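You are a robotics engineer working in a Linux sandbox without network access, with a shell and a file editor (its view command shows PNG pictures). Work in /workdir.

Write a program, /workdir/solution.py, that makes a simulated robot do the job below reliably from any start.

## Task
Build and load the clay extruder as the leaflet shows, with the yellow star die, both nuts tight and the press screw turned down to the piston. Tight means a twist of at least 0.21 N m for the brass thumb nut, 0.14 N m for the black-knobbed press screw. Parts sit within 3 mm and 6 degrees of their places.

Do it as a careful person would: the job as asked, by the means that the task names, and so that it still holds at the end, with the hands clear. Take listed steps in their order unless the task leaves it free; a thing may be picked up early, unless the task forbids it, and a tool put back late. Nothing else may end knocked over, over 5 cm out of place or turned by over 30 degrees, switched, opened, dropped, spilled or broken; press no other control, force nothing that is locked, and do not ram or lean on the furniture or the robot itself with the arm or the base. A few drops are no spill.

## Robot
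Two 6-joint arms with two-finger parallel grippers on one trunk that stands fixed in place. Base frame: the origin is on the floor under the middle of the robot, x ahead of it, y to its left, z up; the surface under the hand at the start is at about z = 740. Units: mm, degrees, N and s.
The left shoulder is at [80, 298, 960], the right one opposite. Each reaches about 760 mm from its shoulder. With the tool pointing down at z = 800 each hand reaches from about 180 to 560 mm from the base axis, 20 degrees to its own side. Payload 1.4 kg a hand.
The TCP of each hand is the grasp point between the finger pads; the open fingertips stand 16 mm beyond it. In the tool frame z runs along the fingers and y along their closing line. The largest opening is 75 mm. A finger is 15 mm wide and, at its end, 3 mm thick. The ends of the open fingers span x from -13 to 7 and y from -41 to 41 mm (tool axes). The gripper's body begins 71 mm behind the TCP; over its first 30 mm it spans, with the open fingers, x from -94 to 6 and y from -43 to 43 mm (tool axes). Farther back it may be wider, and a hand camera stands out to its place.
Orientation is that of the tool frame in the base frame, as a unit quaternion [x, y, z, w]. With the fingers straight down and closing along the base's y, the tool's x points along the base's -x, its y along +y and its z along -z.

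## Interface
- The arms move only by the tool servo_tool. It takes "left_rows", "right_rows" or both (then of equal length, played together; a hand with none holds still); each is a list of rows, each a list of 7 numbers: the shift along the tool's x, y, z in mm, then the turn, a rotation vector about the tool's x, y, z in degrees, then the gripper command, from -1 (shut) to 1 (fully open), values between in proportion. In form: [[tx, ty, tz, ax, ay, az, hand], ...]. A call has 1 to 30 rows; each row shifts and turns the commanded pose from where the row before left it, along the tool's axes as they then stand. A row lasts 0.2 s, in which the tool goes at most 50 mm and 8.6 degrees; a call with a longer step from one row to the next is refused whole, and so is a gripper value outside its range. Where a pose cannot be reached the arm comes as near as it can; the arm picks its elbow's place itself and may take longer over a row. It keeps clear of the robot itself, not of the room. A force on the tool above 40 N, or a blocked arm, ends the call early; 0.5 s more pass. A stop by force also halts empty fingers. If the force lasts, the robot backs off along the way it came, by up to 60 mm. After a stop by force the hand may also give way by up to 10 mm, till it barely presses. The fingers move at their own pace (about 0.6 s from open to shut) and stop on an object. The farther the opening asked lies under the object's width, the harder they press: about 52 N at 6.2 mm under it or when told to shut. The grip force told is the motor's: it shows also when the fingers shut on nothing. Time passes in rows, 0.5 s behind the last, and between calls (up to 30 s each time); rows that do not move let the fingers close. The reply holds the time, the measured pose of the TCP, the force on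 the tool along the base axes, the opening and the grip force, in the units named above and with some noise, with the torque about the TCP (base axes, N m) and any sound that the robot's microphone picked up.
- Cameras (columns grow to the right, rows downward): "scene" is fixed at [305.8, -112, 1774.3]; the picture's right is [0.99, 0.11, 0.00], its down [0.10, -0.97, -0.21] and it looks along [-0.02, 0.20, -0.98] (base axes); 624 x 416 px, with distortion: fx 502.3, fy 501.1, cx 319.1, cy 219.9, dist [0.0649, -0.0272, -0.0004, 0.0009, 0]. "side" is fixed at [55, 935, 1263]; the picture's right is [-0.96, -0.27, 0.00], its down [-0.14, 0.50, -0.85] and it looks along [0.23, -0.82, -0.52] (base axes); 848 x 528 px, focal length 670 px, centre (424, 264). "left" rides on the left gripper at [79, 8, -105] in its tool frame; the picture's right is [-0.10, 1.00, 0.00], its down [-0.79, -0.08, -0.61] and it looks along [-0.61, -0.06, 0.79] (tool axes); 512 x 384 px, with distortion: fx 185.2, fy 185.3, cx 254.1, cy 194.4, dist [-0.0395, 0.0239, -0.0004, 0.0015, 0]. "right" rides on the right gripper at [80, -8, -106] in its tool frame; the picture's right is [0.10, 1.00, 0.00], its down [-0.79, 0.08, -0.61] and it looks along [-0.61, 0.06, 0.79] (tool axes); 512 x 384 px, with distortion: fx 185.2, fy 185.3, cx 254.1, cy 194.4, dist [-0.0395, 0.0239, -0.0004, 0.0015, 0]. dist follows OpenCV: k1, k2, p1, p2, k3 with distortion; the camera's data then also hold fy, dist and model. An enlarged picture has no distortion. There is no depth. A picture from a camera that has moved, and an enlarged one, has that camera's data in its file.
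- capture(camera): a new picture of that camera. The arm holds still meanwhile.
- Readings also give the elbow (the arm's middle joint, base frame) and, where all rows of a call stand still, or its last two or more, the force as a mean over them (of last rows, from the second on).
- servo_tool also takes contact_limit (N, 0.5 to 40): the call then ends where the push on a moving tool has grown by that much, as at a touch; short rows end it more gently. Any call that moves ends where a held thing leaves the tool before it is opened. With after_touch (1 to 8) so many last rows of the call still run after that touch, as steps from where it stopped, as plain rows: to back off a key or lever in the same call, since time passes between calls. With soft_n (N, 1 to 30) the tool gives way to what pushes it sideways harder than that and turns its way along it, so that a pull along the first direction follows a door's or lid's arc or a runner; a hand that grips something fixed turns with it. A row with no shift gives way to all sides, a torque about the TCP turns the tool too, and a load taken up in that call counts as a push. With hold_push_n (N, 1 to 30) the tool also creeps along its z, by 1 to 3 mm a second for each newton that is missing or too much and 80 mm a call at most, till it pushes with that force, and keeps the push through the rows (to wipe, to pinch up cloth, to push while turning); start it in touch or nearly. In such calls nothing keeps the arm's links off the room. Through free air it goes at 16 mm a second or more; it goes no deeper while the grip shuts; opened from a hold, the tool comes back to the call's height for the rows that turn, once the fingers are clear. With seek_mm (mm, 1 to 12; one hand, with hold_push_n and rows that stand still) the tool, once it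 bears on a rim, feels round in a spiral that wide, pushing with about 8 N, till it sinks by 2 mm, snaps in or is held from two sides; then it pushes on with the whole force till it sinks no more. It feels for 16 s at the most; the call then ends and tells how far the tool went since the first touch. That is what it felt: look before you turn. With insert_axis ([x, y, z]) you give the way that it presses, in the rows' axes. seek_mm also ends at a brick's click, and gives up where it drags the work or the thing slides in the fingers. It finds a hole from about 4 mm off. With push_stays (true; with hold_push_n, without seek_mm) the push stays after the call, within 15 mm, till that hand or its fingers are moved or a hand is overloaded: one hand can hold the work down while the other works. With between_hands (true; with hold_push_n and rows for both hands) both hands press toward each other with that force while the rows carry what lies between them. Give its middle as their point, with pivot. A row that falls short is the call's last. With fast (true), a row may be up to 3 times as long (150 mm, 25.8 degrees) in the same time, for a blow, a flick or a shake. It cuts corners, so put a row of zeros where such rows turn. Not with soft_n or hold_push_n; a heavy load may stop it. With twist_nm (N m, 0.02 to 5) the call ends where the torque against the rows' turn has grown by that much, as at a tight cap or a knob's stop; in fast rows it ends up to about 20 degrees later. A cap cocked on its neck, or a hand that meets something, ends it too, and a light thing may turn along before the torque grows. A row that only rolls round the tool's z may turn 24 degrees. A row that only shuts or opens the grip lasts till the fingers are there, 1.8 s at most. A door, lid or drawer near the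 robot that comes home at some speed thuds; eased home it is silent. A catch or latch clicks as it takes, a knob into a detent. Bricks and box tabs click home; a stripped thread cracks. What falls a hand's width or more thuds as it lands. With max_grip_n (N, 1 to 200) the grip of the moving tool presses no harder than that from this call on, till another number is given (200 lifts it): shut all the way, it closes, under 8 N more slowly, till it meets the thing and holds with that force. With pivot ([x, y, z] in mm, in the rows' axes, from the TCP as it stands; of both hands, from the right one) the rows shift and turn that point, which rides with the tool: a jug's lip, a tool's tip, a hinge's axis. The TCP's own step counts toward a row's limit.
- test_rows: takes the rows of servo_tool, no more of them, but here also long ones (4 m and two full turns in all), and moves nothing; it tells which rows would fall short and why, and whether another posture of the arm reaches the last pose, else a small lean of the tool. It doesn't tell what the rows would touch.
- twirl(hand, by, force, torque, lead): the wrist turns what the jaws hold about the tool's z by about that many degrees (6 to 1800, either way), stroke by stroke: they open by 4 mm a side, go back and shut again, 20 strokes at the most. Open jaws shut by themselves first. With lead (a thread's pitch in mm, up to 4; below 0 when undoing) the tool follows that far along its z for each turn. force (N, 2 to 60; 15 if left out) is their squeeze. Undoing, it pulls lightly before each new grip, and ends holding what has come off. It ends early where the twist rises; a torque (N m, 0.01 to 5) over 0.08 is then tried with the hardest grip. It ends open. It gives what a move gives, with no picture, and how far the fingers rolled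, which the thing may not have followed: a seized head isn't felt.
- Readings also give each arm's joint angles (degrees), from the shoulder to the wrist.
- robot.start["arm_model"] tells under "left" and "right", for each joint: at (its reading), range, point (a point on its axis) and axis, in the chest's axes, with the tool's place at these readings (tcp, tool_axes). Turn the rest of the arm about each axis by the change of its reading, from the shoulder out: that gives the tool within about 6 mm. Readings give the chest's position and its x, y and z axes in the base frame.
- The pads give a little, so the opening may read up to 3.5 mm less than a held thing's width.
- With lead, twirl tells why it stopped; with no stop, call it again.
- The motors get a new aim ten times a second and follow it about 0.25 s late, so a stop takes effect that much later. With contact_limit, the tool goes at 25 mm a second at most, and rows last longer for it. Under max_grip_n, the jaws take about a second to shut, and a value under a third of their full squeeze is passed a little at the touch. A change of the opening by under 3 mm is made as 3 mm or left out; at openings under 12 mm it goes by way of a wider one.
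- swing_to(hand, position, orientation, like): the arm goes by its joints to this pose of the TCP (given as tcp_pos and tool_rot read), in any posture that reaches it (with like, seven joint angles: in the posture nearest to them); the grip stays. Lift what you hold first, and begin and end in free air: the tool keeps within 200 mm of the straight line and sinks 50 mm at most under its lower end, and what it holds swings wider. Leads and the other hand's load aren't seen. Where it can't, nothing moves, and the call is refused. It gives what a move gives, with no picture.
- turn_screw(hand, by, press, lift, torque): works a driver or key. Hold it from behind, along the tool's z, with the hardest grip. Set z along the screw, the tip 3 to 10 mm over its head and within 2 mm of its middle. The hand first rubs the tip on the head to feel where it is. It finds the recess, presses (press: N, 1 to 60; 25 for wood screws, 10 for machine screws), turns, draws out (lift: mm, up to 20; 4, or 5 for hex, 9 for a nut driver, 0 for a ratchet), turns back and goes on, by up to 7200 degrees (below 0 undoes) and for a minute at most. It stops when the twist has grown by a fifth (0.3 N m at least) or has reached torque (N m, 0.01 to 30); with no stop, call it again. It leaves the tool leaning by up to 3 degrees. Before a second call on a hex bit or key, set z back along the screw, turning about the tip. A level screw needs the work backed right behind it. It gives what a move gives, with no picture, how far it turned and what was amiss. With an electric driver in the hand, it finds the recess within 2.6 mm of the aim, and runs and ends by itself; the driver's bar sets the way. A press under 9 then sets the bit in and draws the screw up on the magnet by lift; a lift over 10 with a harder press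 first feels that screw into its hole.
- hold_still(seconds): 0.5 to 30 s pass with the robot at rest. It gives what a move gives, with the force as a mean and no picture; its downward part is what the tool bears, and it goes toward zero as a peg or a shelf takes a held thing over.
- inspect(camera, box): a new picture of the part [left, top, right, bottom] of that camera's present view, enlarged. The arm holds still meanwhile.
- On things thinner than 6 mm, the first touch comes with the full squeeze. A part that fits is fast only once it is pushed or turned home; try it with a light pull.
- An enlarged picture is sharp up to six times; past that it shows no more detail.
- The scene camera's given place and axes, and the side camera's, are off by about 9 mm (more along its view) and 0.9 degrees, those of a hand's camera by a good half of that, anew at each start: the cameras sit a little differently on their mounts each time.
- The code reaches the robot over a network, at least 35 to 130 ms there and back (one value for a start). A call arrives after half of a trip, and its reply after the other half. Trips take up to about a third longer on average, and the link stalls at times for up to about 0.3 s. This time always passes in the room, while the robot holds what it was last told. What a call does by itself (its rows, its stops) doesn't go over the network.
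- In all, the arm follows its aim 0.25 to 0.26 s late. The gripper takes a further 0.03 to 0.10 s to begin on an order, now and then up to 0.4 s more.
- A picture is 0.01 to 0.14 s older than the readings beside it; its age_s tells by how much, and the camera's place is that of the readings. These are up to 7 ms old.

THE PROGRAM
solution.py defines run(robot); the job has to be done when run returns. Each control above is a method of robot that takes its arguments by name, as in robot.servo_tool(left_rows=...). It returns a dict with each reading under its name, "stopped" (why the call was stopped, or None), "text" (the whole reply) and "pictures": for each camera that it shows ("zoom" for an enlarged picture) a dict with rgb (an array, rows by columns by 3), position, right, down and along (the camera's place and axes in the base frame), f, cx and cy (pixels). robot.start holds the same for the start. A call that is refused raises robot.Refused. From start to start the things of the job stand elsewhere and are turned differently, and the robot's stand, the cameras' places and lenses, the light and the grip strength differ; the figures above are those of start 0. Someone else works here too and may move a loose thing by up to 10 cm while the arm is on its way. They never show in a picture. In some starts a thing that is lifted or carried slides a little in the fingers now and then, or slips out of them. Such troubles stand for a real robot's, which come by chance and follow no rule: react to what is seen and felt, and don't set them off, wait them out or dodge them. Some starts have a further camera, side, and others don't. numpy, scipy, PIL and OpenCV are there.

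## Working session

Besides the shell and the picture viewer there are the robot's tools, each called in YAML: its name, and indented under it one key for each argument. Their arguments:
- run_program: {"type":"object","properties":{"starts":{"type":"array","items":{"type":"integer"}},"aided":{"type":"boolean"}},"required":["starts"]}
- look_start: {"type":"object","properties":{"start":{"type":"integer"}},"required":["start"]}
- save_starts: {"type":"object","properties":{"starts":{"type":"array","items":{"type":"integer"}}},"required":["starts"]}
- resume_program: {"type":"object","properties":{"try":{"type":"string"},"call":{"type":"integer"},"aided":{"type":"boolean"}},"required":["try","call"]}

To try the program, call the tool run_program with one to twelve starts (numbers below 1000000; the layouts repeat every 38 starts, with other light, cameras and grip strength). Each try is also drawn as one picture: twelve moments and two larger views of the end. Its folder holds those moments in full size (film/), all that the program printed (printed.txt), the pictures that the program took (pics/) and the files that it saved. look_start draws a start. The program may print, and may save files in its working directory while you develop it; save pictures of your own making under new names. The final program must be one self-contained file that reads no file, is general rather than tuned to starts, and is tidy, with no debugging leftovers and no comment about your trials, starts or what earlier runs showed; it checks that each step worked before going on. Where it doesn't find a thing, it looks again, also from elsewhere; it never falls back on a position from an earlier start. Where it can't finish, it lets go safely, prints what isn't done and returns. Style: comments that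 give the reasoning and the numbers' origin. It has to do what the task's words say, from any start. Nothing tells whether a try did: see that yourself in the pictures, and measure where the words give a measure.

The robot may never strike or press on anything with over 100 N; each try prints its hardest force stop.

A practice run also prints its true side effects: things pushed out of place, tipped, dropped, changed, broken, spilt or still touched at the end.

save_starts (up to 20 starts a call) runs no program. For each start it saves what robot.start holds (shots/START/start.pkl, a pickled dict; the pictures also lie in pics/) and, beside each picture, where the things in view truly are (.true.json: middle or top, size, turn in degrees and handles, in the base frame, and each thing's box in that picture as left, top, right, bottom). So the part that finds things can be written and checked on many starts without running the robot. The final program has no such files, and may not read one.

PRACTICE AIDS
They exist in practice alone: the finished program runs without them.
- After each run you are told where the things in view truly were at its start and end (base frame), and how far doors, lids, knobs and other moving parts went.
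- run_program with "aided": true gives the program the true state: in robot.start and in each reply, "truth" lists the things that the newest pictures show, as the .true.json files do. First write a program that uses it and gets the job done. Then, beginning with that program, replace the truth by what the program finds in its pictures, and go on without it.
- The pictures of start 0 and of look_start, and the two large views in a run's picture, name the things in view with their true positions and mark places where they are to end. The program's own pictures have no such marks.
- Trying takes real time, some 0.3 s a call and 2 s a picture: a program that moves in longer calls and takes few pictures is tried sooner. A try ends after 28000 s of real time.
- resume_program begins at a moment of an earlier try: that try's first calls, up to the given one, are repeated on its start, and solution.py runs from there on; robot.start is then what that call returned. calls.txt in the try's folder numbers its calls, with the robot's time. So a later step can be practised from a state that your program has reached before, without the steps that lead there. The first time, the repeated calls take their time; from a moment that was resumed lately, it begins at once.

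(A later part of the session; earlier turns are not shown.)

```bash
cd /workdir && sed -n 1,470p src/80_job.py
```

```text
# -------------------------------------------------------------------- the job

class Job:
    """What is known of the bench, and the steps that build the extruder on it."""

    def __init__(self, robot):
        self.robot = robot
        self.arms = [Arm(robot, name) for name in SHOULDERS]
        # Until the bench is found, all that is lower than the rods' tips counts as solid.
        self.fixtures = [Thing(PLATFORM), Thing(Shape(Box(400, 900, 700, 905, x=600)))]
        self.loose, self.built, self.clutter = [], [], []
        self.stand = self.scene_camera = None
        self.surveyed = None    # the scene camera's picture at the last survey
        self.doubted = []       # where a close look has missed a part
        self.cleared = []       # the kinds that have been moved aside, once for each time
        self.leg = None         # the present or last carry of a part
        self.gripped = None     # where the held part last sat for certain, in the tool's frame
        self.aimed_at = None    # the tool pose to blame for a setback
        self.inserting = False  # whether the held part is in a grip that serves at its seat

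    def things(self, but=None):
        return [t for t in (*self.fixtures, *self.clutter, *self.loose, *self.built) if t is not but]

    def travel(self, arm, goal, margin=20):
        path = free_path(arm, goal, [GROUND, *self.things()], arm.held, margin)
        if len(path) == 1:
            arm.go(goal, pace=28 if arm.held else 42)
        else:
            arm.follow(path, pace=28 if arm.held else 42)

    def park(self, arm):
        """Swings the arm out to its side, clear of the other arm and of the scene camera's view."""
        goal = np.array([85 if arm.name == "left" else -85, -5, 12, -14, 0, 0])
        if abs(goal - arm.q).max() > 5:
            self.travel(arm, goal)

    def only(self, arm):
        for other in self.arms:
            if other is not arm:
                self.park(other)

    def find_bench(self):
        for arm in sorted(self.arms, key=lambda arm: -abs(arm.tool[1, 3])):
            self.park(arm)
        self.scene_camera, base = find_bench(self.robot)
        self.fixtures = [Thing(Shape(BLOCK)), Thing(PLATFORM, base)]
        self.stand = Thing(STAND)
        self.built = [self.stand]
        for arm in self.arms:
            arm.model.given_shoulder = base @ SHOULDERS[arm.name]
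            arm.model.update()

    def lookouts(self, arm, points):
        """Random postures from which the hand's camera sees all the points, each with the room round it."""
        toward = apply(inv(arm.model.shoulder), points.mean(0))
        middle = np.array([np.degrees(np.arctan2(toward[1], toward[0])), 30, 10, -17, 0, 0])
        for q in middle + np.random.default_rng(1).uniform(-1, 1, (2500, 6)) * (35, 40, 45, 33, 30, 80):
            q[3] -= q[1] + q[2]     # drawn as the hand's pitch
            seen = apply(inv(arm.model.frames(q, 0)[6] @ arm.model.mount), points)
            # The hand camera sees 54 degrees to the sides and 46 up; the fingers fill its lower part.
            if (room(q) > 10 and (abs(seen[:, 0]) < seen[:, 2]).all() and norm(seen.mean(0)) < 520
                    and (abs(seen[:, 1] + .25 * seen[:, 2]) < .6 * seen[:, 2]).all()):
                yield q, gap(arm, q, [GROUND, *self.things()], enough=80)

    def calibrate(self, arm):
        """Looks at the stand from postures that tell most about the arm's errors."""
        self.only(arm)
        postures = [(q, room_left, arm.model.camera(q, 0)[1]) for q, room_left in self.lookouts(arm, STAND.corners)]
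        for _ in range(min(14, len(postures))):
            known = len(arm.model.records)
            if known >= 8:
                return
            margin = 35 if known else 75    # before the first picture the hand may be 40 mm off

            def worth(posture):
                q, room_left, slopes = posture
                gain = np.linalg.slogdet(arm.model.REST + slopes @ arm.model.cov @ slopes.T)[1]
                return gain - abs(q - arm.q).max() / 50 - 100 * (room_left < margin)

            q = postures.pop(int(np.argmax([worth(p) for p in postures])))[0]
            self.travel(arm, q, margin=30 if known else 60)
            sight = arm.look(self.loose, None, Shape(Box(75, 110, 0, ROD_TOP + 20)).corners)
            found = sight.find_camera(wide=known < 4)
            if found.score > .4 and found.count > 30:
                gained = np.linalg.inv(found.cov) - np.linalg.inv(sight.doubt)
                arm.model.learn(arm.q, arm.trail, found.pose, gained)
        raise Setback(f"the {arm.name} camera does not find the stand")

    def missing(self):
        """The kinds of the parts that are neither built in nor known to lie about."""
        kinds = [step.kind for step in STEPS]
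        for part in (*self.built[1:], *self.loose):
            kinds.remove(part.kind)
        return kinds

    def doubts(self, spot):
        """How often a close look has missed a part at that spot."""
        return sum(norm((spot - other)[:2]) < 12 for other in self.doubted)

    def overview(self):
        for arm in self.arms:
            self.park(arm)
        return zoom(self.robot, "scene")

    def unmoved(self, things, view):
        """Those things that look the same in the scene camera's view as at the last survey, or are hidden."""
        kept = []
        for thing in things:
            before, points = self.surveyed.tone, apply(thing.place, thing.shape.skin)
            change = norm(view.tone * np.median(before / view.tone, (0, 1)) - before)[..., None]
            pixels = view.project(apply(inv(self.scene_camera), points))
            shown = view.shows(pixels)
            for built in self.built:
                local = inv(built.place)
                shown &= ~built.shape.hides(apply(local, points), (local @ self.scene_camera)[:3, 3])
            # Grain changes the tone by less than 1; a thing that has moved changes it along most of its edges.
            say('   change', getattr(getattr(thing, 'kind', 0), 'name', 'clutter'), (view.sample(change, pixels)[shown] > 1.5).sum() / max(shown.sum(), 1), np.percentile(view.sample(change, pixels), 70))
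            if (view.sample(change, pixels)[shown] > 1.5).sum() <= .3 * shown.sum():
                kept.append(thing)
        return kept

    def anything_moved(self):
        things = self.loose + self.clutter
        return self.unmoved(things, self.overview()) != things

    def survey(self, wanted=None):
        """Finds the loose things anew. For a wanted part that the scene camera misses, the hands look round."""
        whole = self.overview()
        tiles = [Shape(Box(120, 110, TABLE, 40, x, y)).corners for y in range(-400, 401, 200) for x in (-120, 100)]
        survey = Survey([whole, *map(self.scene_view, tiles)], self.scene_camera, self.stand)
        found = self.fit_stand(Sight(survey.views, self.scene_camera, spread(.1, .02), self.things()))
        say('  scene stand', found.score, found.count, untwist(found.pose))
        moved = norm(apply(found.pose, STAND.corners) - apply(self.stand.place, STAND.corners)).max()
        if found.score > .45 and moved > 3:     # a smaller shift is left to the hands' cameras
            self.move_stand(found.pose)
        self.loose = [part for part in self.loose if part.perched or self.unmoved([part], whole)]
        self.clutter, self.surveyed = survey.find_clutter(), whole
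        self.add_parts(survey)
        self.clutter += survey.find_pale_dies([self.fixtures[0], *self.built, *self.loose])
        for base in (self.stand, self.fixtures[0]):
            if wanted in self.missing():
                self.seek_on(base, wanted, survey)
        for x, y in product((-90, 130), (0, 200, -200, 400, -400)):
            if wanted not in self.missing() or any(part.kind is wanted for part in self.loose):
                return
            self.look_round(self.arms[y < 0], x, y)

    def scene_view(self, points):
        return zoom(self.robot, "scene", apply(inv(self.scene_camera), points), 1)

    def view_from(self, arm, eye, region):
        """Brings the hand's camera as near to the eye point as it gets with the region in view, if at all."""
        postures = [q for q, room_left in self.lookouts(arm, region) if room_left > 40]
        if postures:
            self.only(arm)
            self.travel(arm, min(postures, key=lambda q: norm(arm.model.camera(q, 0)[0][:3, 3] - eye)))
        return bool(postures)

    def look_round(self, arm, x, y):
        """Seeks the missing parts about a spot, with a hand's camera from straight above."""
        region = Shape(Box(100, 100, TABLE, 0, x, y)).corners
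        if self.view_from(arm, (x, y, 300), region):
            quarters = [(region + corner * (1, 1, 0) + (0, 0, 20)) / 2 for corner in region[region[:, 2] == 0]]
            sight = arm.look([], None, *quarters)
            self.add_parts(Survey(sight.views, sight.camera, self.stand))

    def seek_on(self, base, kind, survey):
        """Seeks a part that may have landed on the base or against it, from above and from both sides."""
        things, region, relief = self.things(), base.surround(25), Relief(self.things())
        spots = grid(region.min(0), region.max(0), 4.5)
        spots[:, 2] = relief.under(spots) + 10
        spots = spots[[survey.share(kind.colour, spot + kind.disc) > .3 for spot in spots]]
        if len(spots) == 0:
            return
        region = Shape(Box(*np.ptp(spots, axis=0)[:2] / 2 + 30, 0, spots[:, 2].max() + 30,
                           *(spots.min(0) + spots.max(0))[:2] / 2)).corners
        sights = [Sight([self.scene_view(region)], self.scene_camera, spread(.7, .02), things)]
        for arm, side in zip(self.arms, (1, -1)):
            if self.view_from(arm, base.middle * (1, 1, 0) + (-140, 150 * side, 340), region):
                sights.append(arm.look([GROUND, *things], region))
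        fits = rummage(sights, kind, spots, relief)
        say('SEEK', kind.name, len(spots), len(sights), [(round(float(f.score), 2), round(f.count), apply(f.pose, kind.head).round(), round(lean(f.pose))) for f in fits[:4]], dump(locals()))
        for found in fits:
            part = Part(kind, found.pose, perched=True)
            if (found.score > .33 and self.doubts(part.middle) < 2
                    and survey.share(kind.colour, apply(part.place, kind.inside)) > .4):
                # A slug that has fallen into the barrel is where it belongs, and can't be taken out.
                home = kind is SLUG and self.built[-1].distance(part.middle[None]) < -5
                (self.built if home else self.loose).append(part)
                return

    def add_parts(self, survey):
        for thing in self.things():
            survey.claim(thing, 20 if thing is self.stand else TABLE)
        # What has twice proved to be no part is passed over.
        survey.spots = [spot for spot in survey.spots if self.doubts(spot) < 2]
        self.loose += survey.find_parts(self.missing(), [self.fixtures[0], *self.built, *self.loose])
        say('SURVEY', [(p.kind.name, p.place[:3, 3].round(), round(lean(p.place))) for p in self.loose], len(self.clutter))

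    def stack_before(self, step):
        """The parts of all earlier steps, at their seats."""
        number = next(n for n, other in enumerate(STEPS) if other is step)
        return [Thing(s.kind.shape, self.stand.place @ s.spot @ shift(z=s.seat)) for s in STEPS[:number]]

    def resting_sites(self, kind, place, things):
        """For each arm, the ways to take a part from a place or lay it there."""
        return [Site(arm, kind, place, self.lift_for(kind, place), things, self.play(place),
                     steepest=100 if self.over_stand(place) else 61) for arm in self.arms]

    def seat_sites(self, step, things):
        """The ways to hold a part at its seat. At the end of the arms' reach no grip
        clears the rods all the way down, and the holder must slide the rest by itself."""
        for arm, early in product(self.arms, (0, 14, 28) if step.kind is HOLDER else (0,)):
            height = step.release + early
            site = Site(arm, step.kind, self.stand.place @ step.spot @ shift(z=height), max(ROD_TOP + 12 - height, 25),
                        things, play=3, slant=30, steepest=100, turns=2 * bool(step.kind.pitch))
            blind = (site.tools @ arm.model.mount)[..., 2, 2] > .2      # the camera looks up, away from the stand
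            site.costs += early / 2 + 10 * blind
            if step.kind is SCREW:      # held by the knob's faces it swings too easily to be set on its thread
                site.costs[SCREW.widths == KNOB_THICK] = np.inf
            yield site

    def route(self, part, step, things, aside=False, clear_of=()):
        """The first leg of the cheapest way to the seat and whether it is the only one, or None.

        A part that is only moved aside for now must stay within reach when its step comes.
        A leg costs about 5; laying the part down on the way is counted as 8 more.
        """
        starts = self.resting_sites(part.kind, part.place, things)
        things = things + (self.stack_before(step) if aside else [])
        ends = list(self.seat_sites(step, things))
        way, least = None, 60
        for start, end in () if aside else product(starts, ends):
            if leg := best_leg(start, end, least):
                way, least = (leg, True), leg.cost
        detours = []
        spots = self.free_spots(part.kind, part.kind.rests(lean(part.place)), [*things, *clear_of])
        for place in (T for T in spots if norm((T - part.place)[:3, 3]) > 60) if least > 14 else ():
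            stops = self.resting_sites(part.kind, place, things)
            for start, stop in zip(starts, stops):
                if first := best_leg(start, stop, least - 9):
                    for again, end in product(stops, ends):
                        if second := best_leg(again, end, least - 8 - first.cost):
                            way, least = (first, False), first.cost + second.cost + 8
                    detours.append((-first.cost - lean(place) / 10, (first, False)))
        if not way and detours and lean(part.place) > 45:       # a tipped part may need more legs
            return best(detours, 1)[0]
        return way

    def over_stand(self, place):
        return (abs(apply(inv(self.stand.place), place[:3, 3])[:2]) < STAND.high[:2] + 5).all()

    def play(self, place):
        """By how much the fingers must open beyond a part's width; the rods leave them little room."""
        return 4 if self.over_stand(place) else 7

    def lift_for(self, kind, place):
        """How far a part must be lifted before it may be carried off, or the hand to be clear of it."""
        heights = apply(place, kind.shape.corners)[:, 2]
        return max(HOVER, np.ptp(heights) - 60, (ROD_TOP + 10 - heights.min()) * self.over_stand(place))

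    def free_spots(self, kind, rests, things):
        """Places on the board, well clear of all else, where a part could lie in one of these ways."""
        for rest in rests:
            rest = settled(kind, shift(-120) @ rest, self.stand)
            for x, y in product((-160, -125, -90, -50, -10, 60), range(-275, 276, 50)):
                place = shift(*(x, y) - apply(rest, kind.head)[:2]) @ rest
                skin = apply(place, kind.shape.skin[::3])
                on_board = BOARD.distance(skin * (1, 1, 0) - (0, 0, 6)).max() < -5
                if on_board and clearance(np.c_[skin, 0 * skin[:, 0]], things) > 15:
                    yield place

    def slide(self, arm, T, stride=25):
        """Takes the tool straight up or down to T, in strides that each correct the one before.
        A way up ends with the arm's reach. Returns by how much the tool stays below its goal."""
        start = arm.tool
        while T[2, 3] > start[2, 3] and room(arm.rough_joints(T)) < 3:
            T = shift(z=-3) @ T
        n = int(np.ceil(norm((T - start)[:3, 3]) / stride))
        for k in range(1, n + 1):
            arm.go(arm.joints(shift(z=(start[2, 3] - T[2, 3]) * (1 - k / n)) @ T), pace=12)
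        return T[2, 3] - arm.tool[2, 3]

    def lift(self, arm, rise):
        """Takes the hand straight up. A short first stride tells if it is caught, before it drags anything."""
        start = arm.tool
        for height in (12, rise) if rise > 14 else (12,):
            if all(self.slide(arm, shift(z=height) @ start) > 8 for _ in range(2)):
                arm.relax()
                raise Stuck(f"the {arm.name} hand is caught")

    def look_at(self, arm, thing, margin=12):
        return arm.look([GROUND, *self.things()], thing.surround(margin))

    def measure(self, arm, part):
        """Measures a loose part with the hand's camera."""
        kind, sight, head = part.kind, self.look_at(arm, part, 22), apply(part.place, part.kind.head)
        sight.hiders.remove(part)
        if part.perched:
            found = sight.find(kind.shape, part.place, spread(3, 3, 1.5, 3, 3, 3), wide=True)
        else:
            found = locate(sight, kind, head, kind.lies_like(part.place), self.stand, on_top=False, tries=600)
        say('  measure', kind.name, found.score, found.count, apply(found.pose, kind.head) - head, lean(found.pose))
        # A poor fit may only be due to the light, if the part has been found there again.
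        enough = (.25 if kind.round else .45) * (.6 if self.doubts(part.middle) else 1)
        if found.score < enough + .25:
            askew = rummage([sight], kind, grid(head - 18, head + 19, 3), Relief(self.things(part)))[0]
            say('  askew', askew.score, askew.count, apply(askew.pose, kind.head) - head, lean(askew.pose))
            if askew.score > max(found.score, enough) + .15 and askew.count > .6 * found.count:
                found = askew
        if found.score < enough:
            self.doubted.append(part.middle)
            self.loose.remove(part)
            raise Setback(f"the {kind.name} is not where it was")
        part.place = found.pose
        # The other dies, one green and one blue, have the same outline, and glare may bleach them from afar.
        if kind is DIE and sight.greenish(apply(part.place, kind.inside)):
            self.loose.remove(part)
            self.fixtures.append(part)
            raise Setback("this die is not the yellow one")

    def pick(self, part, leg):
        """Takes the part and lifts it, unless a close look shows that the grip must be planned anew."""
        arm, kind, grip = leg.arm, part.kind, part.kind.grips[leg.grip]
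        width, lift, play = kind.widths[leg.grip], self.lift_for(kind, part.place), self.play(part.place)
        self.only(arm)
        arm.opening = min(75, width + (play if self.over_stand(part.place) else 24))
        self.travel(arm, arm.joints(shift(z=lift) @ leg.start))
        if self.over_stand(part.place):
            self.slide(arm, shift(z=HOVER) @ leg.start)
        self.measure(arm, part)
        tools = kind.alike(part.place) @ grip
        tool = tools[norm((tools - leg.start)[:, :3, :3].reshape(-1, 9)).argmin()]
        change, q, things = untwist(inv(leg.start) @ tool), arm.rough_joints(tool), self.things(part)
        if norm(change[:3]) > 15 or norm(change[3:]) > 12 or room(q) < 1 or gap(arm, q, things, width + play) < 0:
            self.back_off(arm)
            return False
        opening = arm.opening = max((min(75, width + extra) for extra in (18, 14, 10, 7, play)),
                                    key=lambda w: min(gap(arm, q, things, w), (w - width) / 2))
        self.slide(arm, shift(z=HOVER - 15) @ tool)
        arm.settle(shift(z=HOVER - 15) @ tool, (2.5, min(2, (opening - width) / 4), 5))
        self.slide(arm, shift(z=1) @ tool, 15)
        arm.settle(tool, (2.5, 2, 1.3))
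        off = untwist(inv(arm.tool) @ tool)
        arm.grip(0, max_grip_n=kind.squeeze)
        say('  gripped', width, arm.width, off)
        if not arm.grips(width):
            arm.grip(opening)
            raise Setback(f"the fingers missed the {kind.name}")
        self.loose.remove(part)
        # The flat pads have centred the part between them and turned it square.
        arm.held, part.place = part, twist(off * (1, 0, 1, 0, 1, 0)) @ inv(grip)
        self.leg, self.gripped = leg._replace(start=tool), part.place
        self.lift(arm, lift)
        return True

    def check_hand(self, arm, suspected=None):
        """Measures how the part sits in the fingers, since it may have slid or dropped.

        Edges behind the part can feign a slide. They look different from higher up,
        so a suspected slide is believed only if a picture from there shows it, too.
        """
        part = arm.held
        if not arm.grips(part.kind.widths[self.leg.grip]):
            raise Setback(f"the {part.kind.name} slipped out of the fingers")
        sight = arm.look(self.things(), Thing(part.shape, arm.tool @ part.place).surround(10))
        sight.doubt, tool, kind, before = spread(.1, .03), arm.tool, part.kind, self.gripped

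        def fit(place, slide, swing):
            return sight.find(part.shape, tool @ place, held_doubt(kind, place, slide, swing), wide=True)

        # Each fit comes with the lead in score that it needs over the plain one.
        fits = [(fit(before, 0, 0), 0), (fit(before, 4, 8), .04 if suspected is None else .15)]
        if suspected is not None:
            fits.append((fit(suspected, .8, 1.5), .04))
        elif max(found.score for found, _ in fits) < .45:
            fits.append((fit(find_swung(sight, kind, tool, before), 2, 4), .2))
        choice = np.argmax([found.score - lead for found, lead in fits])
        place = inv(tool) @ fits[choice][0].pose
        say('  hand', arm.width, fits[0][0].score, max(f.score for f, _ in fits[1:]), untwist(place @ inv(before)), 'choice', choice, [round(float(f.score), 2) for f, _ in fits], 'foot', (place - part.place)[:3, 3])
        if choice and suspected is None:
            self.slide(arm, shift(z=15) @ tool)
            return self.check_hand(arm, place)
        part.place = place
        if choice:
            self.gripped = place
            if abs(untwist(place @ inv(before))[4]) > 20:   # the hand would no longer fit where it was to go
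                self.inserting = False
                raise Setback(f"the {kind.name} has swung in the fingers")

    def let_go(self, arm):
        """Opens only as far as there is room: between the rods, fingers would wedge and lift the stand."""
        arm.relax()
        widths = [min(75, arm.width + 1.5 + extra) for extra in (12, 9, 6, 4.5, 3)]
        arm.grip(next((w for w in widths if gap(arm, arm.q, self.things(), w) > 2), widths[-1]))
        arm.held = None

    def leave(self, arm):
        """Lets the held part go where it is, on the stand."""
        part, place = arm.held, arm.tool @ arm.held.place
        self.let_go(arm)
        part.place, part.perched, part.rejected = place, True, False
        self.loose.append(part)

    def set_down(self, arm, tool, place):
        """Lays the held part down at the place, with the tool near the given pose."""
        part, self.aimed_at = arm.held, tool
        lift = self.lift_for(part.kind, place)
        self.travel(arm, arm.joints(shift(z=lift) @ tool))
        self.check_hand(arm)
        tool = self.aim(arm, tool, place)
        self.slide(arm, shift(z=4) @ tool)
        arm.bear(tool, (0, 0, -1), part.middle, 4)
        self.let_go(arm)
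        part.place, part.perched = place, part.perched and self.over_stand(place)
        self.loose.append(part)
        self.slide(arm, shift(z=lift) @ tool)

    def put_away(self, arm):
        """Lays the held part down where that is easiest as it sits in the fingers, or else where it was taken."""
        part, things = arm.held, self.things()
        skin = apply(self.leg.start @ part.place, part.shape.skin)
        back = shift(z=max((floor_under(skin, self.stand) - skin[:, 2]).max(), 0)) @ self.leg.start
        plans = [(-np.inf, (back, back @ part.place))]
        for place in self.free_spots(part.kind, part.kind.rests(180), things):
            site = Site(arm, Held(part, arm.width), place, self.lift_for(part.kind, place), things)
            if found := best_attitude([site]):
                cost, (tool,) = found
                plans.append((-cost - lean(place) / 20, (tool, place)))
        say('PUT AWAY', part.kind.name, max(p[0] for p in plans), untwist(best(plans, 1)[0][1]))
        self.set_down(arm, *best(plans, 1)[0])

    def next_leg(self, part, step, aside=False):
        """The part to move next, its leg, and whether that ends at the seat; or None.
        If loose parts bar every way, the nearest of those is moved aside first."""
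        if way := self.route(part, step, self.things(part), aside):
            return part, *way
        if self.route(part, step, [thing for thing in self.things() if thing not in self.loose], aside):
            around = Thing(Shape(Cylinder(130, 0, 80)), shift(*part.middle[:2]))
            for other in sorted(self.loose, key=lambda other: norm(other.middle - part.middle))[1:4]:
                if way := self.route(other, LAST_STEP[other.kind], self.things(other), True, [around]):
                    return other, *way

    def take(self, part, leg, direct):
        """Makes one leg with the part. Tells whether it is now held in a grip that serves at its seat."""
        say('ROUTE', part.kind.name, leg.arm.name, leg.cost, part.kind.widths[leg.grip], untwist(part.kind.grips[leg.grip] @ DOWN), leg.end[:3, 3], direct)
        self.leg, self.aimed_at = leg, leg.start
        if not self.pick(part, leg):
            return False
        self.aimed_at = leg.end
        if not direct:
            self.set_down(leg.arm, leg.end, leg.end @ inv(part.kind.grips[leg.grip]))
        return direct

    def grip_cost(self, kind, place, things, limit):
        """The cost of the easiest grip on a part at that place, or the limit."""
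        legs = [best_leg(site, site, limit) for site in self.resting_sites(kind, place, things)]
        return min([leg.cost for leg in legs if leg], default=limit)

    def shoves(self, part):
        """The free level shifts of a part, best first: to where a grip is easy, or else toward open space."""
        things, skin, rated = self.things(part), apply(shift(z=3) @ part.place, part.shape.skin), []
        for yaw in range(0, 360, 30):
            for length in range(10, 91, 10):
                move = length * Rz(yaw)[:3, 0]
                if clearance(np.c_[skin + move, np.zeros(len(skin))], things) < 0:
                    break
                if length % 30 == 0:
                    place = settled(part.kind, shift(*move) @ part.place, self.stand)
```

```bash
cd /workdir && sed -n 470,910p src/80_job.py; cat src/90_run.py
```

```text
                    place = settled(part.kind, shift(*move) @ part.place, self.stand)
                    x, y, _ = apply(place, part.kind.centre)
                    worth = min(np.hypot(x, y), 180) / 10 - abs(x + 100) / 20
                    rated.append((worth - self.grip_cost(part.kind, place, things, 40), move))
        return best(rated, 20)

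    def plan_push(self, part):
        """The arm and the poses of the shut fingers that push a part through its middle, or None."""
        skin, centre = apply(part.place, part.shape.skin), apply(part.place, part.kind.centre)
        low, lift = skin[:, 2].min(), self.lift_for(part.kind, part.place)
        for move in self.shoves(part):
            way, plans = move / norm(move), []
            rear = centre + way * ((skin - centre) @ way).min()
            for arm, z in product(self.arms, (low + 7, min(centre[2] + 3, low + 18))):
                spots = np.linspace(rear - 14 * way, rear + move - 5 * way, int(norm(move) / 15) + 2)
                sites = [Site(arm, Poke, shift(*spot[:2], z), lift * (n in (0, len(spots) - 1)),
                              self.things(part if n else None), play=0) for n, spot in enumerate(spots)]
                if push := best_attitude(sites):
                    plans.append((-push[0], (arm, push[1])))
            if plans:
                say('PUSH', part.kind.name, centre, move, max(p[0] for p in plans))
                return best(plans, 1)[0]

    def push(self, part):
        """Pushes a part that no grip reaches a little way off, and finds it again."""
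        if not (plan := self.plan_push(part)):
            self.loose.remove(part)     # perhaps it was seen wrongly
            raise Setback(f"no hand gets at the {part.kind.name}")
        (arm, tools), lift = plan, self.lift_for(part.kind, part.place)
        self.only(arm)
        arm.grip(0, max_grip_n=15)
        self.travel(arm, arm.joints(shift(z=lift) @ tools[0]))
        self.loose.remove(part)
        arm.failures.append(tools[0])
        self.slide(arm, shift(z=20) @ tools[0])
        arm.settle(shift(z=20) @ tools[0], (2, 2, 3))
        self.slide(arm, tools[0], 10)
        for tool in (*tools[1:], tools[-2]):
            arm.go(arm.joints(tool), pace=5)
        self.lift(arm, lift)
        self.survey(part.kind)

    def hemmed_in(self, part):
        """Whether the stack will have grown in the way of every easy grip when the part is due."""
        things = [*self.fixtures, *self.clutter, self.stand, *self.stack_before(LAST_STEP[part.kind])]
        near = norm((part.middle - self.stand.middle)[:2]) < 220
        return near and self.grip_cost(part.kind, part.place, things, 14) == 14

    def clear_ahead(self, step):
        """Moves the parts of later steps away from the stand while they can still be reached."""
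        for part in [part for part in self.loose if part.kind is not step.kind]:
            while self.cleared.count(part.kind) < 4 and self.hemmed_in(part):
                self.cleared.append(part.kind)
                if way := self.next_leg(part, LAST_STEP[part.kind], aside=True):
                    self.take(*way)

    def fetch(self, step):
        """Gets a part into a grip that serves at its seat, laying it down on the way if need be."""
        self.clear_ahead(step)
        for _ in range(7):
            parts = [part for part in self.loose if part.kind is step.kind]
            if not parts:
                raise Setback(f"the {step.kind.name} is not to be seen")
            part = min(parts, key=lambda part: norm(part.place[:3, 3] - step.spot[:3, 3]))
            if not (way := self.next_leg(part, step)):
                self.push(part)
            elif self.take(*way):
                return
        raise Setback(f"the {step.kind.name} does not come into a good grip")

    def move_stand(self, place):
        for part in self.built[1:]:
            part.place = place @ inv(self.stand.place) @ part.place
        self.stand.place = place

    def fit_stand(self, sight):
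        """From some sides little of the stand shows, so the parts that sit closely on its rods are fitted too."""
        rigid = [self.stand, *(part for part in self.built[1:] if part.kind in (HOLDER, SPACER, YOKE))]
        sight = Sight(sight.views, sight.camera, sight.doubt, [h for h in sight.hiders if h not in rigid])
        level = shift(*self.stand.place[:2, 3]) @ Rz(heading(self.stand.place))
        found = sight.find(Group(*rigid), level, spread(1, 1, .2, .05, .05, .5))
        if found.score < .55:
            pushed = sight.find(Group(*rigid), level, spread(6, 6, .2, .05, .05, 4), wide=True)
            return pushed if pushed.score > found.score + .08 else found
        return found

    def find_stand(self, arm, region, elsewhere=True):
        """Measures the stand, if possible from where the hand is, and returns the pictures with one of the region."""
        held = [Thing(arm.held.shape, arm.tool @ arm.held.place)] if arm.held else []
        sight = arm.look([*self.things(), *held], None, region)
        found = self.fit_stand(sight)
        say('  stand', found.score, found.count, untwist(found.pose))
        if found.score < .4 or found.count < 60:
            back = arm.q
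            if not (elsewhere and self.view_from(arm, (-150, 0, 330), STAND.corners)):
                raise Setback("the stand is not where it was")
            sight = self.find_stand(arm, region, elsewhere=False)
            self.travel(arm, back)
            return sight
        sight.doubt = carried(found.cov, inv(sight.camera) @ found.pose)
        self.move_stand(found.pose)
        if len(self.built) > 2:     # the stand alone, since the parts on its rods have some play
            self.move_stand(sight.find(STAND, found.pose, spread(.5, .5, .1, .02, .02, .3), self.stand).pose)
        return sight

    def find_seat(self, arm, step):
        """Where the held part has to go."""
        near = Thing(Shape(Box(35, 75, step.entry - 20, step.entry)), self.stand.place)
        sight = self.find_stand(arm, near.surround(0))
        seat = self.stand.place @ step.spot
        for part in self.built[1:]:
            if part.kind is step.into:
                found = sight.find(part.shape, part.place, spread(.7, .7, .15, .1, .1, .4), part)
                seat[:3, 3] += seat[:3, :2] @ (inv(seat) @ found.pose)[:2, 3]
        say('  seat', untwist(self.stand.place), 'off', (inv(self.stand.place @ step.spot) @ seat)[:2, 3])
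        return seat

    def aim(self, arm, planned, place):
        """The tool pose near the planned one that brings the held part to the place."""
        part = arm.held
        would = inv(place) @ planned @ part.place
        alike = 360 / len(part.kind.turns)
        yaw = heading(would) if part.kind.round else round(heading(would) / alike) * alike
        return place @ Rz(yaw) @ inv(part.place)

    def feel_in(self, arm, mouth, depth, reach=2.5):
        """Slides the held part to and fro over the mouth, pressing lightly; tells whether it sank in.

        The sweeps run along the arm's reach, each a little further to one side. The hand's height
        is known to 2 mm only, so over a shallow seat it first touches the rim to learn it.
        """
        part, axes = arm.held, arm.axes_at(mouth)

        def foot():
            return (inv(axes) @ arm.tool @ part.place)[:3, 3]

        def press(spot, force, rows, yaw=0):
            tool = self.aim(arm, self.leg.end, pose(mouth[:3, :3], apply(axes, spot)) @ Rz(yaw))
            arm.bear(tool, axes[:3, :3] @ force, part.place[:3, 3], rows)
            say('  press', np.array(spot), np.array(force), 'foot', foot(), 'turn', untwist(tool @ inv(arm.tool))[3:], np.array(arm.reply['ft_force']))
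            if norm(foot()[:2]) > (8.5 if part.kind in (SPACER, NUT) else 13):
                raise Setback(f"the {part.kind.name} slid off its seat")
            return foot()[2]

        if depth < SHALLOW:
            sunk = max(press((-RIM, 0, -5), (0, 0, 0), 5), -1.5) - .55 * depth
        else:
            sunk = -3
            if foot()[2] < sunk or press((0, 0, -6.5), (0, 0, 0), 5) < sunk:
                return True
        drag, way = (.6, 1) if depth < SHALLOW else (.3, -np.sign(foot()[0]))
        for sweep, side in enumerate(np.array((0, 1, 1, -1, -1, 2, 2, -2, -2, 0)) * reach / 3):
            end = reach * min(1 + sweep / 4, 1.6)
            for push in range(4):
                x, y, _ = foot()
                # A bar that doesn't slide may be on one rod only; a slight turn finds the other.
                yaw = (0, 1.3, -1.3, 0)[push] * way * (part.kind in (HOLDER, YOKE) and sweep > 0)
                if press((way * end, 1.6 * side - .6 * y, -1), (way * drag, 0, -2.5), 3 if push else 5, yaw) < sunk:
                    return True
                if way * foot()[0] > .5 * end or drag == 3:
                    break
                drag = min(drag + (.15 if way * (foot()[0] - x) > 2.5 else .5), 3)     # once sliding, it runs on
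            drag, way = .65 * drag + .25, -way
        return False

    def lower(self, arm, step, goal):
        """Lets the held part down to a height over its seat, and there draws it toward the middle."""
        part, seat, pull = arm.held, self.stand.place @ step.spot, np.zeros(2)
        force = 1.5 * (goal < step.seat + 3)

        def foot():
            return (inv(seat) @ arm.tool @ part.place)[:3, 3]

        for _ in range(14):
            before = foot()[2]
            to = max(goal, before - 16)
            push = seat[:3, :3] @ (*pull, -force * (to == goal))
            arm.bear(self.aim(arm, self.leg.end, seat @ shift(z=to)), push, part.place[:3, 3],
                     int(abs(before - to) / 4) + 2)
            say('  lower', to, pull, foot(), np.array(arm.reply['ft_force']))
            if foot()[2] > to + (6 if to > goal else 2.6):
                if step.entry == ROD_TOP and foot()[2] < min(goal + 30, ROD_NECK - 20):
                    return      # well down the rods, it slides the rest more easily by itself
                if not self.feel_in(arm, seat @ shift(z=max(foot()[2], goal + 5.6)), 6, 1.5):
                    if foot()[2] < goal + 5:    # perhaps it has only slid in the fingers; a look will tell
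                        return
                    break
            elif to == goal:
                if norm(foot()[:2]) < 1 or norm(pull) > 1:
                    return
                pull -= .7 * foot()[:2] / norm(foot()[:2])
        raise Setback(f"the {part.kind.name} jams")

    def catch_thread(self, arm, seat):
        """Turns the held part a little, since it would tip off if let go before. A light pull tests it."""
        part = arm.held
        axis = seat @ shift(z=(inv(seat) @ arm.tool @ part.place)[2, 3])
        tools = [axis @ Rz(-yaw) @ inv(axis) @ self.aim(arm, self.leg.end, axis) for yaw in range(0, 26, 5)]
        arm.bear(tools[0], (0, 0, -2.5), part.place[:3, 3], 4)
        say('  centred', (inv(seat) @ arm.tool @ part.place)[:3, 3])
        arm.follow([arm.joints(tool) for tool in tools[1:]], pace=10, push=2)
        low = arm.tool[2, 3]
        arm.bear(shift(z=8.5) @ tools[-1], (0, 0, 0), PADS, 4)
        say('  pull', (inv(seat) @ axis)[:3, 3], (inv(seat) @ arm.tool @ part.place)[:3, 3], arm.tool[2, 3] - low)
        if arm.tool[2, 3] > low + 3:
            raise Setback(f"the {part.kind.name} does not catch its thread")
        arm.bear(tools[-1], (0, 0, 0), PADS, 3)

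    def insert(self, step):
        arm = self.leg.arm
        part, top = arm.held, max(ROD_TOP + 12, step.release + 25)
        seat, depth = self.stand.place @ step.spot, step.entry - step.release
        release = (inv(seat) @ self.leg.end @ inv(part.kind.grips[self.leg.grip]))[2, 3]

        def at(z):
            return self.aim(arm, self.leg.end, seat @ shift(z=z))

        extra = min((14, 7, 0), key=lambda dz: arm.strain(arm.rough_joints(at(top + dz))) - dz / 10)
        self.travel(arm, arm.joints(at(top + extra)))
        self.check_hand(arm)
        seat = self.find_seat(arm, step)
        if top > step.entry + 20:
            arm.settle(at(top), (2.5, 1.5, 5), part.place)
            self.slide(arm, at(step.entry + 12))
            self.check_hand(arm)
            seat = self.find_seat(arm, step)
        aside = arm.axes_at(seat)[:3, 0] * -RIM * (depth < SHALLOW)
        arm.settle(shift(*aside) @ at(step.entry + 6), (2.5, .7, 4), part.place)
        entered = self.feel_in(arm, seat @ shift(z=step.entry), depth)
        if entered and step.entry > ROD_NECK > step.release:
            entered = self.feel_in(arm, seat @ shift(z=ROD_NECK), 6, 1.5)
        if part.kind.pitch:
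            self.catch_thread(arm, seat)
        elif entered or depth < SHALLOW:    # in a shallow seat it can't fall, and a look will tell
            self.lower(arm, step, release)
        else:
            raise Setback(f"the {part.kind.name} does not go in")
        tool = arm.tool
        self.leave(arm)
        self.slide(arm, shift(z=25) @ tool)
        self.confirm(arm, part, step)
        self.slide(arm, shift(z=max(25, top - release - 10)) @ tool, 35)

    def confirm(self, arm, part, step):
        """Counts the part as built in, if a picture shows it at its seat."""
        seat = step.spot @ shift(z=step.release if part.kind.pitch else step.seat)
        left = inv(self.stand.place @ seat) @ part.place
        part.place = self.stand.place @ seat @ shift(*left[:2, 3]) @ Rz(heading(left))
        sight = self.find_stand(arm, part.surround(12))
        found = sight.find(part.shape, part.place, spread(1.5, 1.5, 1.5, 2, 2, 1 + part.kind.spin), part, wide=True)
        if found.count > 20 and found.score < .4:
            askew = sight.find(part.shape, part.place, spread(4, 4, 3, 15, 15, 1 + part.kind.spin), part, wide=True)
            found = askew if askew.score > found.score + .1 else found
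        off = inv(self.stand.place @ seat) @ found.pose
        say('placed', part.kind.name, arm.width, found.score, found.count, untwist(off))
        part.place = found.pose
        if found.count > 20:        # the barrel may hide the slug
            if found.score < .25:
                self.loose.remove(part)
                raise Setback(f"the {part.kind.name} did not stay at its seat")
            # Threads and the barrel leave play; the tile's recess is only 2 deep.
            slack = {NUT: 2.5, SCREW: 2.5, SLUG: 2.5, TILE: .65}.get(part.kind, 1)
            turned = not part.kind.round and min(abs(heading(off @ T)) for T in part.kind.turns) > 4
            if turned or norm(off[:2, 3]) > 2.8 * slack or abs(off[2, 3]) > 2 * slack or lean(off) > 2.5 * slack:
                part.rejected = True
                raise Setback(f"the {part.kind.name} does not sit right")
        self.loose.remove(part)
        self.built.append(part)
        part.place = self.stand.place @ seat @ Rz(heading(off) if part.kind.round else 0)

    def landed(self, step):
        """Whether a part that left the fingers early has slid into its seat by itself."""
        seat = Part(step.kind, self.stand.place @ step.spot @ shift(z=step.seat))
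        near = [part for part in self.loose if part.kind is step.kind and not part.rejected
                and norm(part.middle - seat.middle) < 12]
        if near and not step.kind.pitch and self.view_from(self.arms[0], (-150, 0, 300), seat.surround(40)):
            with suppress(Setback):
                self.confirm(self.arms[0], near[0], step)
                return True
        return False

    def plan_strokes(self, part, step):
        """The arm and the grip that best turn the part, and the headings of one stroke."""
        kind, plans = part.kind, []
        for arm in self.arms:
            site = Site(arm, kind, shift(*part.place[:2, 3], step.seat + 1), 25, self.things(part),
                        play=12, slant=42, steepest=100)
            if stroke := best_stroke(site, np.flatnonzero(kind.widths == kind.width), STROKE // 15):
                cost, grip, first = stroke
                plans.append((-cost - 2 * (arm is not self.leg.arm), (arm, grip, first)))
        if not plans:
            raise Setback(f"no hand can turn the {kind.name}")
        arm, grip, first = best(plans, 1)[0]
        say('STROKES', arm.name, -max(p[0] for p in plans), untwist(kind.grips[grip] @ DOWN), first)
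        return arm, kind.grips[grip], np.linspace(first, first - STROKE, 17)

    def find_on_thread(self, arm, part):
        """Finds the part anew, since each stroke may push the loose stand a little.
        Its height follows from the turns more exactly than from a picture."""
        found = self.look_at(arm, part).find(part.shape, part.place, spread(1.5, 1.5, 1, .3, .3, part.kind.spin),
                                             part, wide=True)
        say('STROKE seen', found.score, untwist(inv(self.stand.place @ shift(y=round(part.place[1, 3] / 57) * 57)) @ found.pose), part.place[2, 3] - self.stand.place[2, 3])
        if found.score < .3:
            if self.doubts(part.middle):    # missed twice: it has come off
                self.built.remove(part)
            self.doubted.append(part.middle)
            raise Setback(f"the {part.kind.name} is not on its thread")
        part.place = shift(*found.pose[:2, 3], part.place[2, 3]) @ Rz(heading(found.pose))

    def thread(self, step):
        """Turns the part down stroke by stroke till it meets its seat, and tightens it."""
        part, kind = self.built[-1], step.kind
        arm, grip, headings = self.plan_strokes(part, step)

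        def tool(yaw, above=0):
            return shift(*part.place[:3, 3]) @ Rz(yaw) @ shift(z=above) @ grip

        self.only(arm)
        arm.opening = kind.width + 14
        self.travel(arm, arm.joints(tool(headings[0]) @ shift(z=-42)))
        self.find_on_thread(arm, part)
        arm.settle(tool(headings[0]) @ shift(z=-25), (3, 2, 5), tries=2)
        arm.go(arm.joints(tool(headings[0], 2)), pace=12)
        stalled = False
        for _ in range(int(2 * 360 / STROKE * (step.release - step.seat) / kind.pitch)):
            self.find_on_thread(arm, part)
            above = part.place[2, 3] - self.stand.place[2, 3] - step.seat
            if stalled and above < 1.8:
                break
            arm.settle(tool(headings[0]), (3, 3, 1.7), tries=2)
            say('    begin', (arm.tool @ inv(grip) - part.place)[:3, 3])
            arm.grip(0, max_grip_n=kind.turning_grip)
            path = [arm.joints(tool(yaw)) for yaw in headings]
            try:
                arm.follow(path[1:], pace=14, push=1.5 * (above > step.release - step.seat - 3), twist_nm=.15)
                stalled = False
            except Setback:
                stalled = True
            say('    end', (arm.tool @ inv(grip) - part.place)[:3, 3], heading(arm.tool @ inv(grip)) - headings[0], arm.width, stalled, np.array(arm.reply['ft_force']), np.array(arm.reply['ft_torque']))
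            done = int(np.argmin([norm(q - arm.q) for q in path]))
            part.place = shift(z=-min(above, kind.pitch * (headings[0] - headings[done]) / 360)) @ part.place
            arm.grip(kind.width + 14)
            # The way back is raised: open fingers that rub on the yoke would turn the whole stand.
            back = [tool(yaw, 4) for yaw in headings[1:done][::-1]] + [tool(headings[0])]
            arm.follow([arm.joints(T) for T in back], pace=14)
        else:
            raise Setback(f"the {kind.name} does not come down")
        checkpoint(self, 'threaded')
        self.tighten(arm, part, [tool(yaw) for yaw in np.arange(headings[2], headings[-1], -1)])
        arm.go(arm.joints(arm.tool @ shift(z=-42)), pace=12)

    def tighten(self, arm, part, tools):
        """Turns on in small steps, with the hardest grip, until the twist is enough."""
        arm.go(arm.joints(tools[0]), pace=10)
        arm.settle(tools[0], (2.5, 2.5, 1.7), tries=3)
        arm.grip(0, max_grip_n=200)
        for before, tool in zip(tools, tools[1:]):
            q = arm.joints(tool)
            step = 10 * (q - arm.joints(before))
            arm.send([arm.lead(q, step)])
            torque = arm.twist_on(apply(part.place, part.kind.head), step)[5]
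            say('   tight', torque, heading(arm.tool @ inv(tools[0])), arm.width, np.array(arm.reply['ft_force']), np.array(arm.reply['ft_torque']))
            if torque > part.kind.tight:
                break
        self.let_go(arm)
        if torque < part.kind.tight:
            raise Setback(f"the {part.kind.name} does not get tight")

    def back_off(self, arm):
        """Takes the hand straight up, till it and its load are above what stands near."""
        points = [apply(arm.tool, (0, 0, FINGER_Z[-1]))]
        if arm.held:
            points += list(apply(arm.tool @ arm.held.place, arm.held.shape.corners))
        tops = [apply(t.place, t.shape.corners)[:, 2].max() for t in (*self.loose, *self.built)
                if norm(t.middle[:2] - points[0][:2]) < t.shape.reach + 50]
        rise = max(tops, default=30) + 12 - np.min(points, 0)[2]
        if rise > 3:
            self.lift(arm, rise)

    def recover(self, keep):
        """Frees both hands after a setback. A part that is still held is kept, or else put away."""
        for arm in self.arms:
            if arm.held and not arm.grips(arm.held.kind.widths[self.leg.grip]):
                arm.held = None
            if not arm.held and arm.opening == 0:
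                self.let_go(arm)
            try:
                self.back_off(arm)
            except Stuck:
                if not arm.held:
                    raise
                self.leave(arm)
                self.back_off(arm)
            if arm.held and not keep:
                self.put_away(arm)

    def carry_out(self, number, step):
        """Does one of the leaflet's steps, and starts it over after each setback."""
        for attempt in range(10):
            try:
                self.aimed_at = None
                if attempt:
                    self.recover(keep=attempt % 2 and self.inserting)
                due, holding = len(self.built) <= number, any(arm.held for arm in self.arms)
                if not holding and (attempt or self.anything_moved()):
                    self.survey(step.kind if due else None)
                if due and not self.landed(step):
                    if not holding:
                        self.inserting = False
                        self.fetch(step)
                    self.inserting = True
                    self.insert(step)
                    self.aimed_at = None
                if step.kind.pitch:
                    self.thread(step)
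                return True
            except Setback as trouble:
                print(f"Setback with the {step.kind.name}: {trouble}.")
                say('SETBACK', trouble)
                if self.aimed_at is not None:
                    self.leg.arm.failures.append(self.aimed_at)
        return False

    def prepare(self):
        self.find_bench()
        self.survey()
        for arm in self.arms[::-1]:
            self.calibrate(arm)
        self.fixtures[1].place = arm.model.shoulder @ inv(SHOULDERS[arm.name])
        checkpoint(self, 'prepared')

    def finish(self):
        """Puts down what is still held and takes both hands clear."""
        for _ in range(3):
            try:
                self.recover(keep=False)
                for arm in self.arms:
                    self.park(arm)
                return
            except Setback as trouble:
                print(f"Setback while clearing the hands: {trouble}.")


def run(robot):
    job, done = Job(robot), 0
    try:
        job.prepare()
        while done < len(STEPS) and job.carry_out(done + 1, STEPS[done]):
            done += 1
    except Setback as trouble:
        print(f"Could not begin: {trouble}.")
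    job.finish()
    if done < len(STEPS):
        print("Not done:", ", ".join(step.kind.name for step in STEPS[done:]))
```

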